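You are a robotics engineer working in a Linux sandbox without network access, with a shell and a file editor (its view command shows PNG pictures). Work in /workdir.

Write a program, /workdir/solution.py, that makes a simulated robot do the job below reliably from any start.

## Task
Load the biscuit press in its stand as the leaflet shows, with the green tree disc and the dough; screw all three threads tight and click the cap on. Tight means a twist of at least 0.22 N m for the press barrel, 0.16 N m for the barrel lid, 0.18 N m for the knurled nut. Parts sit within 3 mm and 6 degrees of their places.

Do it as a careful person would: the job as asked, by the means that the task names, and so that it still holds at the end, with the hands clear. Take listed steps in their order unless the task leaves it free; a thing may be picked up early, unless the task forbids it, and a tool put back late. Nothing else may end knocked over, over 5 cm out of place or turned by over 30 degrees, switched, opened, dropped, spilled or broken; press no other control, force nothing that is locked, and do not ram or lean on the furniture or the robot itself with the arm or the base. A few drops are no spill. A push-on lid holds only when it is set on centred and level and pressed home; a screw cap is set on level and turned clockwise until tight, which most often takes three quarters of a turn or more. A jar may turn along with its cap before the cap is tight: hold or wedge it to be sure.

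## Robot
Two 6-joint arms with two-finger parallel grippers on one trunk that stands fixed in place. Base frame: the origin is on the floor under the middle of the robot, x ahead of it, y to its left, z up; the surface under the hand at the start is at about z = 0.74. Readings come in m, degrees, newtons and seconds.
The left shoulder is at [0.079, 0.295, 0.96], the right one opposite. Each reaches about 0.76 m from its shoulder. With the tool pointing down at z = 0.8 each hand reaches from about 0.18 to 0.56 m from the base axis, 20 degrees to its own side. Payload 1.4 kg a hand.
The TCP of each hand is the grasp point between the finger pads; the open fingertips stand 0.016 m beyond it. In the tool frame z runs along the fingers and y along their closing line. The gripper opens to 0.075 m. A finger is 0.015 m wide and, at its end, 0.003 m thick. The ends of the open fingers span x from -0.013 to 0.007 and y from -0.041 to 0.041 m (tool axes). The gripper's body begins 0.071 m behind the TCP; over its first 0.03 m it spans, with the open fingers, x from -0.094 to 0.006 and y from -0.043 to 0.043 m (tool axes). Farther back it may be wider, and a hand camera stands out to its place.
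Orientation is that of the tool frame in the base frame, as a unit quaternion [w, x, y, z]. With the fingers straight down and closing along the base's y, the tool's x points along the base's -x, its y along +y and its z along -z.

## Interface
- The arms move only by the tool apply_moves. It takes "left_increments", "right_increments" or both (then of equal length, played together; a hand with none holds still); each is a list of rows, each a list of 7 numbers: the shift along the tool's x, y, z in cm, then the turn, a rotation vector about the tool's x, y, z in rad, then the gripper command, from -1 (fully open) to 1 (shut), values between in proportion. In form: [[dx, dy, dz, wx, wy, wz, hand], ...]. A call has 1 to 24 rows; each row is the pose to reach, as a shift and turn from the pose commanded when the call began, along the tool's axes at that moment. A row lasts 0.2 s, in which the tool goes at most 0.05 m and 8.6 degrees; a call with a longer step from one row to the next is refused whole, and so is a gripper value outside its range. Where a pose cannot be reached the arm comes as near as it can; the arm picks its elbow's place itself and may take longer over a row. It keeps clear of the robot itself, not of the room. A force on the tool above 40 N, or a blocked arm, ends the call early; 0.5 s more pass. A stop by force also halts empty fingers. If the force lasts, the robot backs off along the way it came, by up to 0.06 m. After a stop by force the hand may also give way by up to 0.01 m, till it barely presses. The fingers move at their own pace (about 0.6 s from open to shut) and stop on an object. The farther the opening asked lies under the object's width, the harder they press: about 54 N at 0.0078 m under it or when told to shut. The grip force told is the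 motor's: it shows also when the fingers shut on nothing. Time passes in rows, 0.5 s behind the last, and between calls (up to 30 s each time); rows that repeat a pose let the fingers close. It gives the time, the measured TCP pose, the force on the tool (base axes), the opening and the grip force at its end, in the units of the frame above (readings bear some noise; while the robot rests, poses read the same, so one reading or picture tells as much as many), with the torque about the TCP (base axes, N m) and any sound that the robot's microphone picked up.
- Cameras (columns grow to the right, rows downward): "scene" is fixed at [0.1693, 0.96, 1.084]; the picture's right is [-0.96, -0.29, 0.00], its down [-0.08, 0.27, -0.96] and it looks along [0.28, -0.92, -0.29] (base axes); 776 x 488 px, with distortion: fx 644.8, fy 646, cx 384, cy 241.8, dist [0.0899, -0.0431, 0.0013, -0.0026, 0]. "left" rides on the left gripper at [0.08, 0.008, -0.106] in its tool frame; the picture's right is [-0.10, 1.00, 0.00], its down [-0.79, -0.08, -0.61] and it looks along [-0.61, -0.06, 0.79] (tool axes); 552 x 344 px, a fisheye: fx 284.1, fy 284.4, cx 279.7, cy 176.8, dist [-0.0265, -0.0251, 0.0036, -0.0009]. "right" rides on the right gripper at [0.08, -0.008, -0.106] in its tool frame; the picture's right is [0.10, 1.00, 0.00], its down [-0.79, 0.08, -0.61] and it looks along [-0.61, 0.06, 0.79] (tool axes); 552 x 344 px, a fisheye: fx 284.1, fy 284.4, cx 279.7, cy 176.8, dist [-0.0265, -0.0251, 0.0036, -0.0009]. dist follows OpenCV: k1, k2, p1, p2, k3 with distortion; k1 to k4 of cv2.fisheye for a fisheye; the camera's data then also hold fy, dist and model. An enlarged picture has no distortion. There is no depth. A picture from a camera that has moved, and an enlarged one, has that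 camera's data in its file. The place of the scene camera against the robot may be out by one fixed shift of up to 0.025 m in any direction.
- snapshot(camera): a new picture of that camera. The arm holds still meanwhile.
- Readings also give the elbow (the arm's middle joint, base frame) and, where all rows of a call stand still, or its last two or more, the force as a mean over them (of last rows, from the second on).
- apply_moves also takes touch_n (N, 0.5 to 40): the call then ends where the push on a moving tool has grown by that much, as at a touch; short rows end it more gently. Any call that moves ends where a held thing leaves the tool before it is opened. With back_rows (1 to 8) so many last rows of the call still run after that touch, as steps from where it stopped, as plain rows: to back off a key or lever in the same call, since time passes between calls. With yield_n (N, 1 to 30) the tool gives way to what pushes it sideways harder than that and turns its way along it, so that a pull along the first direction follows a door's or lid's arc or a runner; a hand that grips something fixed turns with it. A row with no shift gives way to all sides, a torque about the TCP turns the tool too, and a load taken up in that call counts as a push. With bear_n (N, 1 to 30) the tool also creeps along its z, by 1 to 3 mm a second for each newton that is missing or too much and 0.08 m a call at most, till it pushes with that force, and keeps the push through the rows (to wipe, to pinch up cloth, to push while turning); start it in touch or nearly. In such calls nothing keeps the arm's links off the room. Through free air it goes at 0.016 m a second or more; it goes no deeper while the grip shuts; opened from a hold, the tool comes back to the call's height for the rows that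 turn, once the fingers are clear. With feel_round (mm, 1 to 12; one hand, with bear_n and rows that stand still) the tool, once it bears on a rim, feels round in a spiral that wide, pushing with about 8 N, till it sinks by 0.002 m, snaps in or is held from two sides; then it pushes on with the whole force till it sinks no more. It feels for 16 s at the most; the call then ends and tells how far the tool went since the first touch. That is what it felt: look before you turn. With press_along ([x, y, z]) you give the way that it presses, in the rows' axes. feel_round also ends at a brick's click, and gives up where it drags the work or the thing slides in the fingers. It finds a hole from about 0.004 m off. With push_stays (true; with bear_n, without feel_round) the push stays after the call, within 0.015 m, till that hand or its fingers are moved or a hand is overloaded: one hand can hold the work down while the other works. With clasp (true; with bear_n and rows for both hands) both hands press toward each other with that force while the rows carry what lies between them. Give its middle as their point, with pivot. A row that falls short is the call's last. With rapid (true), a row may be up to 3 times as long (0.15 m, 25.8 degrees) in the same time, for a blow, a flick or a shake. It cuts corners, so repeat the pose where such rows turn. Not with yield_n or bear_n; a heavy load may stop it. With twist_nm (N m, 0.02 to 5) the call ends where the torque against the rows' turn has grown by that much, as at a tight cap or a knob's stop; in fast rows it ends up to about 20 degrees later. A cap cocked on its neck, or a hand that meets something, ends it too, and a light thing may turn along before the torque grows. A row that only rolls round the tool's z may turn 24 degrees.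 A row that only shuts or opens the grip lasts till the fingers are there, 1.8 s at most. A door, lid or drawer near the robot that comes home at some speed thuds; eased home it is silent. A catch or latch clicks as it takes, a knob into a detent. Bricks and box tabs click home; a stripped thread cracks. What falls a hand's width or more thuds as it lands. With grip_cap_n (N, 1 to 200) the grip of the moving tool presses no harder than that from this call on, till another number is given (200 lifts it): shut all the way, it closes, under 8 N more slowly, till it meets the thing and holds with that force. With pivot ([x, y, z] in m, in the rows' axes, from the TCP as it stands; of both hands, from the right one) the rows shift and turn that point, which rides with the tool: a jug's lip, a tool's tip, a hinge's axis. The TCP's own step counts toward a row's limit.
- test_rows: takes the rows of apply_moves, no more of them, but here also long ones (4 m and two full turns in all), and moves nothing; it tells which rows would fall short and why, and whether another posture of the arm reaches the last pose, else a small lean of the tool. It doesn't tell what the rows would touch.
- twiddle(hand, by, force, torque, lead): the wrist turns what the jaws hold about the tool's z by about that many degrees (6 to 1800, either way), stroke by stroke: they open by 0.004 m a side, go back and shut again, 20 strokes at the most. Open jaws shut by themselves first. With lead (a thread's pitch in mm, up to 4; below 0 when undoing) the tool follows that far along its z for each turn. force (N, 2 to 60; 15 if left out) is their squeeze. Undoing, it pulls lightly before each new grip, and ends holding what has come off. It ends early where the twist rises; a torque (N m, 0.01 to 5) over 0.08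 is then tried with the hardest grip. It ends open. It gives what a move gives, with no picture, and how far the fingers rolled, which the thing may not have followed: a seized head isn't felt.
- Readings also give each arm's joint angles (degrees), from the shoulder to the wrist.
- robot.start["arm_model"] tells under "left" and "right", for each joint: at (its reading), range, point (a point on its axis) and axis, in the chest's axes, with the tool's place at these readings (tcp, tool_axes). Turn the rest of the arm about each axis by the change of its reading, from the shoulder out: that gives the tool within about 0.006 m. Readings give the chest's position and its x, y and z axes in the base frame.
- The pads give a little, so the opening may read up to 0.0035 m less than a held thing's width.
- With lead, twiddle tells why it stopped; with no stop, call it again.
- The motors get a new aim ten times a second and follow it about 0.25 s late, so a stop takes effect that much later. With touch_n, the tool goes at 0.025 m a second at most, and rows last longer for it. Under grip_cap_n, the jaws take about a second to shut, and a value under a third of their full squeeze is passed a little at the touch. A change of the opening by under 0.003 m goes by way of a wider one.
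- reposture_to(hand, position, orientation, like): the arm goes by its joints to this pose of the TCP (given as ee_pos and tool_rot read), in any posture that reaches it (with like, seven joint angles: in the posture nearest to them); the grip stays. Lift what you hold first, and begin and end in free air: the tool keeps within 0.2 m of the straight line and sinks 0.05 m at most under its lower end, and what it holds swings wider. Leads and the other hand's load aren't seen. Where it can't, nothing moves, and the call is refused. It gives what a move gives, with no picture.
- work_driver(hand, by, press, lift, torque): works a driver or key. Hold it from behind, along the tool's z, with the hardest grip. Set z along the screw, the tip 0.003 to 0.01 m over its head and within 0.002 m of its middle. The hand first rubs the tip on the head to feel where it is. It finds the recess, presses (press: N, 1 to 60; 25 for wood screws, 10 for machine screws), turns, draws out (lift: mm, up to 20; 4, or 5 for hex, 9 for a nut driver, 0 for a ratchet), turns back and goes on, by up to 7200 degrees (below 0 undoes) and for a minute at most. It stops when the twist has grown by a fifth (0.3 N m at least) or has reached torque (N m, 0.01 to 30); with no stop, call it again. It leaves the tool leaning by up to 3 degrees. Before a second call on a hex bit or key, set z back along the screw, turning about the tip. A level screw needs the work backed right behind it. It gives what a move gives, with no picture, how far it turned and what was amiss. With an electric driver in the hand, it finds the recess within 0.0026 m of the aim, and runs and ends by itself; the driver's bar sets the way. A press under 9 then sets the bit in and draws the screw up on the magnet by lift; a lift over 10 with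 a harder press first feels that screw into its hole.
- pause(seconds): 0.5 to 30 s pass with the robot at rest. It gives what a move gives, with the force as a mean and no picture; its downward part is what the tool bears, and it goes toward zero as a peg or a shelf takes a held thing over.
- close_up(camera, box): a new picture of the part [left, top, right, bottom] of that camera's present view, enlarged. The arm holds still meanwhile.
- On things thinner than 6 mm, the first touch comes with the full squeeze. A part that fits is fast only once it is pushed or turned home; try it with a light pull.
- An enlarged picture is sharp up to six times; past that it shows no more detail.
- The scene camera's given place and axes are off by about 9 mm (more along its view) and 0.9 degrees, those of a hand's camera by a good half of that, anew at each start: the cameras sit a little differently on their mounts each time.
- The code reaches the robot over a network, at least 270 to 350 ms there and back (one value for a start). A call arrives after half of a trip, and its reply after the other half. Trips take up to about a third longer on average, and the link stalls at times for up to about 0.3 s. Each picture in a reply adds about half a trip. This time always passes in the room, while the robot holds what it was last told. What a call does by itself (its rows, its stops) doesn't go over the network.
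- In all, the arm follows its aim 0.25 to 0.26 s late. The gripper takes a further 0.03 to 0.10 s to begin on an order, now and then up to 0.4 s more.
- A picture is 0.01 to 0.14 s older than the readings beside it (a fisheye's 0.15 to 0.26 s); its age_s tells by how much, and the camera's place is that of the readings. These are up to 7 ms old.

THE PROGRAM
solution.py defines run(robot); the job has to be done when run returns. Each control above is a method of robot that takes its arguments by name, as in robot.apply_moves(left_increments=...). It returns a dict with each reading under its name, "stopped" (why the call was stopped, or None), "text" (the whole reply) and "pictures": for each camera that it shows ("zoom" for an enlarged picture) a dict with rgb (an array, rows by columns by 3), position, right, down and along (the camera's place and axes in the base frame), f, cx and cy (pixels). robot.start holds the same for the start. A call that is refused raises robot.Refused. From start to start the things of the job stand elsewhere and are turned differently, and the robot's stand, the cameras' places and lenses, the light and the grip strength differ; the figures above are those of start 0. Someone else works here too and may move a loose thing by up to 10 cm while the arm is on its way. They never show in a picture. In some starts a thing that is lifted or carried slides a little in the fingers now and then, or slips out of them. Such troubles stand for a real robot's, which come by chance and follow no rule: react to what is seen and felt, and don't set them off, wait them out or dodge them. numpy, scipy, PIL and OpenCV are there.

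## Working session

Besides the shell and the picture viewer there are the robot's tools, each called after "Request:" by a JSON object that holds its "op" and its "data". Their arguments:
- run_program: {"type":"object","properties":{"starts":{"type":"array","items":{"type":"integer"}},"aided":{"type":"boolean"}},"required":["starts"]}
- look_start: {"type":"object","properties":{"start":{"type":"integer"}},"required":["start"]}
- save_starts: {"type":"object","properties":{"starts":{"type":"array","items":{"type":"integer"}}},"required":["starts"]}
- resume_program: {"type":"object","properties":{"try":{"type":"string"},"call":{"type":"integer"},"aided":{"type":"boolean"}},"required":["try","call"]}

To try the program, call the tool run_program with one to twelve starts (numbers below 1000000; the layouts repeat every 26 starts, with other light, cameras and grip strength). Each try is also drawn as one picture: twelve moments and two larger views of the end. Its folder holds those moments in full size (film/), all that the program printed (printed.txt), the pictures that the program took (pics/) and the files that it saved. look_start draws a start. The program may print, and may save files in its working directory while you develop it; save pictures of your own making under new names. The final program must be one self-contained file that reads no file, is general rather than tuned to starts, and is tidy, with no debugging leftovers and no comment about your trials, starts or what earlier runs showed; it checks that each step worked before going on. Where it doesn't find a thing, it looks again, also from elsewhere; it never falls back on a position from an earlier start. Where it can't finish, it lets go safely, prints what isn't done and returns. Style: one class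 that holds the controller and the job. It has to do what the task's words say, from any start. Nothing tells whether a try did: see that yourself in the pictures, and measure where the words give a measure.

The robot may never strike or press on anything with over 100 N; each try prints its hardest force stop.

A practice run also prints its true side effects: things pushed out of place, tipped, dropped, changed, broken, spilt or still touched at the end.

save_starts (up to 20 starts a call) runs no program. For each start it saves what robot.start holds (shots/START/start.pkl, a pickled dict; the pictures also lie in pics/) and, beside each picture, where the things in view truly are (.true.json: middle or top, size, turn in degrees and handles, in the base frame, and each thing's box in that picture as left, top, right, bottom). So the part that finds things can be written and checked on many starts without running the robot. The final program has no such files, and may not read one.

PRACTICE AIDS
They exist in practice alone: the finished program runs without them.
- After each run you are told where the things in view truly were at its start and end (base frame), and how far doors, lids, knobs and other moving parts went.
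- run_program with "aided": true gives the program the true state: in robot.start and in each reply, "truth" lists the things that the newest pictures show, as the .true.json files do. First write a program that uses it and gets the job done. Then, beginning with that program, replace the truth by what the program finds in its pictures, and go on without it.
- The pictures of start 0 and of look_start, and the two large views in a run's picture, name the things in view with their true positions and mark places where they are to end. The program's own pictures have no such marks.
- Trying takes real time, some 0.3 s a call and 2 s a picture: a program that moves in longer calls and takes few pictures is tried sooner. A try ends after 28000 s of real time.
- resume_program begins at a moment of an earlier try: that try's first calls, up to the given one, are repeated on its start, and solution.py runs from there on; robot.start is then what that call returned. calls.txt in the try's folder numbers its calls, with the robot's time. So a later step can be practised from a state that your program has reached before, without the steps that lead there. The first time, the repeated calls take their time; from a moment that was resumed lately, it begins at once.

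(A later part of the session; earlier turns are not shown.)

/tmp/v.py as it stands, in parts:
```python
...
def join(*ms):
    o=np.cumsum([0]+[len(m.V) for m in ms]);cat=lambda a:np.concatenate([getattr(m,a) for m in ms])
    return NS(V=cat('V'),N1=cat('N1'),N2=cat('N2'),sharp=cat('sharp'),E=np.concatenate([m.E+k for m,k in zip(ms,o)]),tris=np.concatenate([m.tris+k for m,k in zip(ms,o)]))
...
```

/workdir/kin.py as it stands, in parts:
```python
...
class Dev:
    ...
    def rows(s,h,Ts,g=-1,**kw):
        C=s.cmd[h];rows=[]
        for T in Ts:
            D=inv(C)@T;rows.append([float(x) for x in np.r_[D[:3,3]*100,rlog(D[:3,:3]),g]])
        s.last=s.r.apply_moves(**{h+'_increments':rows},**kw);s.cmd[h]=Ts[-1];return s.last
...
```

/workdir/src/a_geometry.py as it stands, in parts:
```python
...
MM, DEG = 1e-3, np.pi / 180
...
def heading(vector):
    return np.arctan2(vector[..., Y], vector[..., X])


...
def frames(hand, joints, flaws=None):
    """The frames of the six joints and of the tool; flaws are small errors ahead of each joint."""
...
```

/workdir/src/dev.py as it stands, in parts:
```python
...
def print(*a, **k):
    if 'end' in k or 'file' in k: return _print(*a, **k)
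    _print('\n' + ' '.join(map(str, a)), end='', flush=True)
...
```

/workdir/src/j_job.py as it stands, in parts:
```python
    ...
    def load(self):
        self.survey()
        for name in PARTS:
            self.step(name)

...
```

```bash
cd /workdir && export OMP_NUM_THREADS=1 OPENBLAS_NUM_THREADS=1 && cat > c29.py <<'E'
from off import *
np.set_printoptions(suppress=True, linewidth=220, precision=2)
run='runs/'+sys.argv[1];R=[tuple(map(int,a.split('-'))) for a in sys.argv[2:]];out=[]
for f in sorted(glob.glob(run+'/d/[0-9]*.pkl')):
    n=int(f[-8:-4]);t=pickle.load(open(f,'rb'))['truth'];out.append((n,' '.join('%s %.0f/%.0f'%(k,t[k]['yaw'],t[k]['tilt']) for k in('stand','ring','barrel','lid','nut') if k in t)))
for r in pickle.load(open(run+'/rows.pkl','rb')):
    h=r['hand'];T=frames(h,r['q'])[6];C=frames(h,r['aims'][-1])[6]
    out.append((r['n'],'  head %.1f cmd %.1f'%(heading(T[:,Y])/DEG,heading(C[:,Y])/DEG),'lag',(r['aims'][-1]-r['q'])/DEG,'q',(r['q']/DEG).round(1),r['reply'][h+'_force'],r['reply'][h+'_ft_torque']))
for o in sorted(out,key=lambda o:o[0]):
    if any(a<=o[0]<=b for a,b in R): print(*o)
E
python3 c29.py 027_start2 230-250 467-494 643-664
```

```text
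230   head 4.4 cmd 5.2 lag [-0.41  2.99 -1.7   3.69  1.19 -0.69] q [ 28.9  75.5  28.2  44.2  48.1 -42.7] [-2.7, 0.7, 2.7] [-0.09, 0.03, 0.08]
231 stand 12/0 ring -51/1 barrel -148/1 lid 153/0 nut 168/0
232   head 5.2 cmd 5.2 lag [-0.28  1.42 -0.58  1.04  0.28 -0.77] q [ 28.7  77.1  27.1  46.9  49.1 -42.6] [-1.4, 0.2, 0.1] [-0.03, -0.01, 0.0]
233   head 104.8 cmd 104.8 lag [ 0.17  0.99 -0.47  0.31 -0.    0.2 ] q [ 45.4  72.4  34.3  39.9 130.   49.7] [-3.8, 5.2, 0.2] [-0.01, 0.0, -0.05]
234   head 104.9 cmd 104.8 lag [ 0.21  0.59  0.19  0.13 -0.11  0.31] q [ 45.4  72.8  33.7  40.1 130.2  49.6] [-1.4, 2.3, -0.5] [-0.06, 0.02, 0.0]
235   head 4.4 cmd 5.2 lag [-0.32  1.51  1.38  1.74  1.29 -0.58] q [ 28.8  77.   25.3  46.   48.  -42.8] [1.2, -0.7, 2.8] [-0.08, 0.08, -0.01]
236   head 4.9 cmd 5.2 lag [-0.12 -0.51  2.81 -0.9   0.61 -0.34] q [ 28.6  79.   23.9  48.6  48.7 -43. ] [2.0, -1.5, -0.9] [-0.02, 0.08, -0.05]
237   head 104.8 cmd 104.8 lag [ 0.24  0.53  0.3  -0.11  0.28  0.14] q [ 45.3  72.9  33.6  40.1 129.7  49.7] [-3.4, 3.9, 0.1] [-0.04, 0.01, -0.07]
238   head 104.9 cmd 104.8 lag [ 0.14  0.6  -1.47  1.31 -0.02  0.05] q [ 45.4  73.   35.2  38.9 130.   49.9] [2.7, -2.5, 0.9] [0.03, 0.03, -0.03]
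239   head 50.3 cmd 5.2 lag [ -7.29  22.88 -46.62  47.09 -35.01 -43.96] q [35.8 55.6 73.5  0.5 84.3  0.6] [-0.4, 0.4, 0.2] [0.07, -0.02, -0.02]
240 stand 12/0 ring -49/1 barrel 57/1 lid 153/0 nut 168/0
241   head 48.9 cmd 48.9 lag [-0.26  1.38  0.84  5.63 -0.48 -0.64] q [35.7 55.9 72.9  1.6 83.6 -0.8] [2.0, -1.0, 0.5] [-0.15, -0.16, 0.18]
242   head 47.6 cmd 47.0 lag [-0.47  1.77  0.69  5.76 -1.2  -1.13] q [35.5 56.1 72.7  1.9 82.5 -1.9] [-1.7, 0.7, 1.2] [-0.18, -0.19, 0.32]
243   head 46.0 cmd 45.1 lag [-0.51  1.99  0.66  5.78 -1.38 -1.46] q [35.1 56.3 72.2  2.4 81.  -3.1] [-0.3, -0.8, 2.8] [-0.14, -0.21, 0.29]
244   head 44.2 cmd 43.2 lag [-0.53  2.04  0.58  5.82 -1.48 -1.66] q [34.8 56.5 71.7  2.9 79.4 -4.5] [-2.4, -0.5, 4.8] [-0.09, -0.23, 0.38]
245   head 42.2 cmd 41.2 lag [-0.47  1.75  1.61  4.38 -1.28 -1.64] q [34.3 57.  70.   5.  77.4 -6.2] [-3.3, 0.3, 4.1] [-0.13, -0.26, 0.44]
246   head 42.2 cmd 41.8 lag [ 0.12 -1.87  0.93 -0.68 -0.43  0.32] q [34.6 56.5 70.7  4.1 77.6 -5.9] [3.8, -1.2, -2.5] [-0.07, -0.06, 0.12]
247   head 42.1 cmd 41.8 lag [ 0.14 -1.93  1.08 -0.9  -0.35  0.44] q [34.6 56.6 70.5  4.4 77.5 -6. ] [1.6, -1.5, -1.4] [0.0, -0.01, 0.03]
248   head 42.1 cmd 41.9 lag [-0.16 -1.3   0.97 -0.2  -0.36 -0.09] q [33.6 45.9 76.7  9.4 77.  -6.8] [3.5, -2.0, -0.7] [-0.02, 0.0, 0.01]
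249   head 41.9 cmd 41.9 lag [-0.12 -1.33  0.93 -0.65 -0.17  0.11] q [33.6 46.  76.8  9.9 76.8 -7. ] [1.3, -1.5, -0.5] [-0.03, -0.02, 0.01]
250 stand 10/0 ring -52/0 barrel 50/0 lid 153/0 nut 168/0
467   head 13.5 cmd 14.0 lag [-0.25  2.17 -0.33  3.81  0.62 -1.11] q [ 28.   57.3  63.3  12.4  48.1 -27.4] [-1.9, 0.0, 1.3] [-0.2, 0.0, 0.07]
468 stand 10/0 ring -52/0 barrel 50/0 lid 87/0 nut 168/0
469   head 13.6 cmd 14.0 lag [-0.08  0.98  0.05  0.51  0.47 -0.36] q [ 27.8  58.4  62.9  15.7  48.2 -28.1] [-2.9, 0.5, 0.4] [-0.07, 0.08, -0.03]
470   head 98.1 cmd 98.3 lag [ 0.19  1.07 -0.71  0.44  0.26  0.35] q [ 46.5  57.8  61.3  15.  132.4  38.5] [-3.4, 4.4, 0.5] [-0.02, 0.03, -0.03]
471   head 98.3 cmd 98.3 lag [ 0.22  0.75 -0.03 -0.01  0.13  0.23] q [ 46.5  58.   60.8  15.4 132.5  38.6] [-1.7, 0.3, 0.4] [-0.04, 0.01, 0.01]
472   head 22.8 cmd 14.0 lag [ -1.73   6.27  -9.14  14.06  -7.24 -10.58] q [ 29.5  53.2  72.2   2.   55.9 -17.9] [-0.4, 0.3, 2.7] [0.23, 0.01, 0.0]
473 stand 10/0 ring -51/0 barrel 50/0 lid 11/0 nut 168/0
474   head 21.9 cmd 22.6 lag [-0.26  2.94  0.59  5.22  0.48 -1.21] q [ 29.3  53.4  71.7   3.3  55.6 -19.4] [-1.8, 0.9, 4.8] [-0.19, 0.07, 0.13]
475   head 19.7 cmd 20.7 lag [-0.2   2.81  0.8   4.9   0.83 -1.08] q [ 28.9  54.4  69.6   5.6  53.5 -21.4] [-2.6, 0.5, 5.2] [-0.16, 0.05, 0.18]
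476   head 17.8 cmd 18.7 lag [-0.2   2.81  0.8   4.74  0.94 -1.19] q [ 28.6  55.3  67.5   8.   51.7 -23.3] [-3.8, 0.4, 3.4] [-0.23, 0.02, 0.22]
477   head 16.2 cmd 16.7 lag [-0.28  3.1   0.14  5.31  0.67 -1.63] q [ 28.3  56.1  65.8   9.8  50.4 -24.8] [-3.7, 0.2, 5.2] [-0.17, 0.07, 0.26]
478   head 14.1 cmd 14.7 lag [-0.34  3.01  0.47  4.75  0.63 -1.51] q [ 28.1  57.3  63.   13.   48.8 -27.1] [-2.5, 1.5, 4.2] [-0.24, -0.04, 0.24]
479   head 12.3 cmd 12.7 lag [-0.33  3.19  0.06  4.95  0.65 -1.63] q [ 27.8  58.4  60.6  15.7  47.3 -29.1] [-1.6, -0.4, 4.9] [-0.18, 0.05, 0.24]
480   head 10.7 cmd 10.7 lag [-0.37  3.67 -0.97  5.85  0.48 -2.23] q [ 27.5  59.4  58.5  17.9  46.  -30.8] [-2.1, 0.0, 5.6] [-0.14, 0.11, 0.23]
481   head 8.3 cmd 8.7 lag [-0.3   3.32 -0.22  4.93  0.97 -1.86] q [ 27.2  61.4  54.2  22.3  44.1 -33.6] [-2.6, -0.1, 4.1] [-0.23, -0.01, 0.23]
482   head 8.2 cmd 8.3 lag [ 0.09 -0.98  0.72 -0.59  0.12  0.22] q [ 27.5  60.6  55.3  21.1  44.2 -33.2] [4.6, -1.7, 0.4] [-0.05, 0.07, -0.07]
483   head 8.3 cmd 8.3 lag [ 0.1  -0.95  0.52 -0.35  0.15 -0.  ] q [ 27.5  60.5  55.5  20.8  44.1 -32.9] [2.2, -0.6, 0.3] [-0.04, 0.0, 0.0]
484   head 98.2 cmd 98.3 lag [ 0.03  0.49 -0.24  0.13 -0.11  0.32] q [ 46.6  58.4  60.9  15.2 132.8  38.5] [0.4, 0.6, 0.5] [0.01, 0.04, -0.05]
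485   head 98.4 cmd 98.3 lag [ 0.11  0.56 -0.08 -0.   -0.16  0.24] q [ 46.7  58.4  60.8  15.3 133.   38.7] [-0.4, 1.9, 0.8] [-0.07, 0.0, -0.02]
486   head 93.2 cmd 14.0 lag [-17.74   4.84  -6.08   9.57 -79.41 -61.67] q [ 45.5  54.7  69.2   6.4 128.1  33.2] [-1.3, 2.1, -0.4] [-0.02, -0.02, 0.02]
487 stand 10/0 ring -51/1 barrel 48/1 lid -9/1 nut 168/0
488   head 91.9 cmd 90.1 lag [-0.24  0.56  2.83  2.39 -2.18 -1.1 ] q [ 45.2  55.1  68.2   7.4 126.8  32.1] [-0.2, -1.6, 2.4] [-0.03, -0.18, 0.26]
489   head 91.2 cmd 88.2 lag [-0.53  0.42  2.9   2.53 -3.47 -2.18] q [ 45.2  54.4  70.1   5.3 126.4  31.3] [1.9, -3.6, 5.1] [0.07, 0.11, 0.55]
490   head 91.4 cmd 91.3 lag [ 0.17  0.31  0.43 -0.71  0.02  0.17] q [ 45.4  54.9  68.5   6.9 126.7  31.6] [-2.2, 2.3, 0.6] [-0.03, -0.05, 0.13]
491   head 91.4 cmd 91.3 lag [ 0.15  0.28  0.55 -0.83 -0.03  0.3 ] q [ 45.4  54.9  68.4   7.1 126.7  31.5] [-2.5, 2.2, 0.6] [-0.05, -0.03, -0.01]
492   head 90.9 cmd 91.4 lag [ 0.21 -1.26  1.3  -0.48  0.71  0.55] q [ 47.8  46.3  71.3  14.3 128.   33.2] [2.8, -2.7, -0.2] [-0.01, -0.01, -0.01]
493   head 91.1 cmd 91.4 lag [ 0.07 -1.24  1.26 -0.69  0.22  0.55] q [ 47.9  46.3  71.3  14.6 128.5  33.2] [1.7, -1.7, -0.1] [0.0, -0.01, 0.0]
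494 stand 10/0 ring -52/0 barrel 47/0 lid -10/0 nut 168/0
643   head 100.0 cmd 100.7 lag [ 0.05  1.49  0.59  2.96 -0.48  0.11] q [ 28.1  34.5  91.8   8.5 106.    9.5] [-0.5, -0.8, 2.0] [0.07, -0.12, 0.05]
644 stand 10/0 ring -52/0 barrel 47/0 lid -10/0 nut 8/0
645   head 100.3 cmd 100.7 lag [ 0.05  1.52  0.25  2.54 -0.27  0.25] q [ 28.1  34.4  92.2   8.9 105.8   9.3] [-1.0, -1.3, 1.3] [0.02, -0.03, -0.03]
646   head 179.9 cmd 179.9 lag [-0.38  0.94 -0.37  0.23 -0.5  -0.38] q [ 13.8  52.3  56.3  51.7  44.3 -69.8] [-5.4, 0.0, -0.6] [0.0, -0.01, -0.04]
647   head 179.6 cmd 179.9 lag [-0.29  1.05 -0.66  0.9  -0.36 -0.61] q [ 13.8  52.1  56.6  51.1  44.2 -69.6] [-3.0, -0.2, 0.6] [-0.02, 0.01, 0.0]
648   head 122.0 cmd 121.8 lag [0.1  0.33 1.26 2.53 0.34 0.6 ] q [23.3 32.7 95.1  4.2 86.5 -9.1] [2.3, 0.4, 1.4] [-0.07, -0.01, 0.04]
649   head 121.7 cmd 121.8 lag [0.07 0.31 0.65 2.52 0.3  0.11] q [23.3 32.7 95.7  4.2 86.5 -8.6] [0.6, -0.8, 2.4] [-0.01, 0.0, 0.03]
650   head 179.8 cmd 179.9 lag [-0.2   0.97 -0.71  0.56 -0.11 -0.28] q [ 13.6  52.3  56.7  51.3  43.9 -69.9] [-4.3, -0.3, -1.0] [0.02, -0.01, -0.06]
651   head 179.8 cmd 179.9 lag [-0.24  0.71 -0.15  0.48 -0.21 -0.4 ] q [ 13.7  52.5  56.3  51.3  43.9 -69.9] [-2.2, 0.5, -0.2] [0.07, -0.03, -0.02]
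652   head 130.2 cmd 100.7 lag [ 6.52  2.92 -1.99  6.45 26.16 25.71] q [ 21.6  33.1  94.5   4.8  79.3 -16.1] [-1.7, -1.2, 1.2] [0.03, 0.05, 0.02]
653 stand 10/0 ring -51/0 barrel 48/0 lid -9/0 nut -100/0
654   head 129.3 cmd 128.2 lag [0.29 0.88 2.13 3.57 1.26 1.23] q [ 21.7  33.2  94.2   5.6  79.9 -15.2] [3.2, 0.7, 3.8] [-0.1, 0.04, 0.14]
655   head 128.0 cmd 126.3 lag [0.38 0.84 2.17 3.6  1.72 1.78] q [ 22.   33.1  94.4   5.3  81.2 -14. ] [3.2, 0.8, 4.9] [-0.07, 0.04, 0.25]
656   head 126.1 cmd 124.4 lag [0.43 0.94 1.84 4.07 1.81 1.86] q [ 22.4  32.9  95.    4.6  82.8 -12.5] [2.9, 1.2, 3.4] [-0.07, 0.11, 0.31]
657   head 124.2 cmd 122.5 lag [0.35 1.   1.69 4.51 1.61 1.97] q [ 22.9  32.8  95.2   4.2  84.8 -10.9] [2.9, -0.5, 3.6] [0.0, -0.02, 0.38]
658   head 122.4 cmd 120.5 lag [0.37 1.02 1.67 4.91 1.72 2.08] q [23.4 32.8 95.3  4.1 86.4 -9.4] [3.5, -0.5, 3.7] [0.01, -0.06, 0.37]
659   head 120.9 cmd 118.6 lag [0.49 1.09 1.43 5.3  2.15 2.55] q [23.7 32.7 95.5  3.9 87.7 -8.2] [2.5, -0.8, 3.3] [-0.01, -0.02, 0.45]
660   head 121.2 cmd 121.0 lag [-0.15 -0.33 -0.45  0.76 -0.04  0.08] q [23.2 32.7 95.3  4.  87.  -8.7] [0.4, 0.1, -3.1] [0.07, -0.21, -0.01]
661   head 121.1 cmd 121.0 lag [-0.13 -0.26 -0.58  0.95 -0.08 -0.01] q [23.2 32.6 95.4  3.8 87.1 -8.6] [0.2, 0.3, -0.5] [0.02, -0.03, -0.03]
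662   head 121.1 cmd 121.2 lag [-0.24 -1.05 -0.37  0.19 -0.3  -0.35] q [23.  23.3 96.1 13.1 87.  -8.7] [-0.1, 0.1, -0.9] [0.01, -0.02, -0.02]
663   head 121.0 cmd 121.2 lag [-0.26 -1.02 -0.19  0.06 -0.42 -0.31] q [23.  23.2 95.9 13.2 87.1 -8.8] [1.2, 1.2, -0.1] [-0.01, 0.01, -0.02]
664 stand 10/0 ring -52/0 barrel 46/0 lid -10/0 nut -109/0
```

```bash
cd /workdir && cat c21.py && python3 - <<'E'
import pickle
L=pickle.load(open('layouts.pkl','rb'));print(type(L), list(L)[:3] if isinstance(L,dict) else len(L))
E
grep -h -o "heard: [a-z ]*\|stopped in row[^;|]*" runs/*/log.txt | sed 's/[0-9]\+//' | sort | uniq -c; head -c 1500 runs/027_start2/calls.txt
```

```text
from off import *
from multiprocessing import Pool
L=pickle.load(open('layouts.pkl','rb'))
def one(k):
    d=blank();d.bare=L[k][1]
    for n,p in L[k][0].items(): d.assume(n,p,doubts(1,1,1))
    s='%2d %s '%(k,d.pose('stand')[:2,3])
    for n in PARTS:
        t=time.time();p=d.plan(n,d.pose(n))
        if p.cost==np.inf:
            p=d.plan_stopover(n);s+='VIA%s%.0fs'%(p.target[:2,3] if p.cost<np.inf else '',time.time()-t)
        if p.cost>5 or p.target is not None: s+='%s:%s '%(n[:4],'%s%2.0f/%3.1f'%(p.hand[0],180-lean(p.put)/DEG,p.cost) if p.cost<np.inf else '-------')
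        d.assume(n,rise(PARTS[n].seat)@turn(Z,90*DEG*(n=='bar')),doubts(1,1,1),'stand')
    return s
with Pool() as p: print('\n'.join(x for x in p.map(one,range(26)) if ':' in x))
<class 'list'> 26
      3 heard: snap 
      5 stopped in row  (left hand): the torque grew by the amount asked
      1 stopped in row  (right hand): the arm was blocked
      3 stopped in row  (right hand): the torque grew by the amount asked
1 2.5 s apply_moves
2 4.9 s apply_moves
3 6.3 s apply_moves
4 6.7 s close_up
5 8.4 s apply_moves
6 8.8 s close_up
7 10.2 s apply_moves
8 10.6 s snapshot
9 11.2 s close_up
10 14.0 s apply_moves
11 14.3 s close_up
12 17.5 s apply_moves
13 17.9 s close_up
14 22.0 s apply_moves
15 22.4 s close_up
16 25.2 s apply_moves
17 25.6 s close_up
18 29.6 s apply_moves
19 29.9 s snapshot
20 30.6 s close_up
21 31.6 s close_up
22 32.5 s close_up
23 33.4 s close_up
24 34.1 s close_up
25 34.8 s close_up
26 35.9 s close_up
27 37.9 s close_up
28 39.1 s close_up
29 40.3 s close_up
30 41.5 s close_up
31 43.2 s close_up
32 47.2 s apply_moves
33 47.6 s snapshot
34 48.4 s close_up
35 49.2 s close_up
36 50.4 s close_up
37 54.9 s apply_moves
38 55.3 s snapshot
39 56.0 s close_up
40 56.7 s close_up
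41 60.5 s apply_moves
42 63.4 s apply_moves
43 64.6 s apply_moves
44 65.0 s close_up
45 66.5 s apply_moves
46 66.9 s close_up
47 68.4 s apply_moves
48 69.9 s apply_moves
49 70.3 s close_up
50 74.2 s apply_moves
51 74.5 s close_up
52 80.1 s apply_moves
53 80.5 s close_up
54 82.5 s apply_moves
55 82.8 s close_up
56 86.4 s apply_moves
57 86.8 s snapshot
58 87.5 s close_up
59 88.3 s close_up
60 91.3 s apply_moves
61 91.7 s snapshot
62 92.4 s close_up
63 96.0 s apply_moves
64 96.3 s snapshot
65 100.7 s apply_moves
66 105.0 s apply_moves
67 105.4 s snapshot
68 106.1 s close_up
69 106.8 s close_up
70 107.4 s close_up
71 109.3 s apply_moves
72 109.7 s snapshot
73 110.3 s close_up
74 111.0 s close_up
75 111.6 s close_u
```

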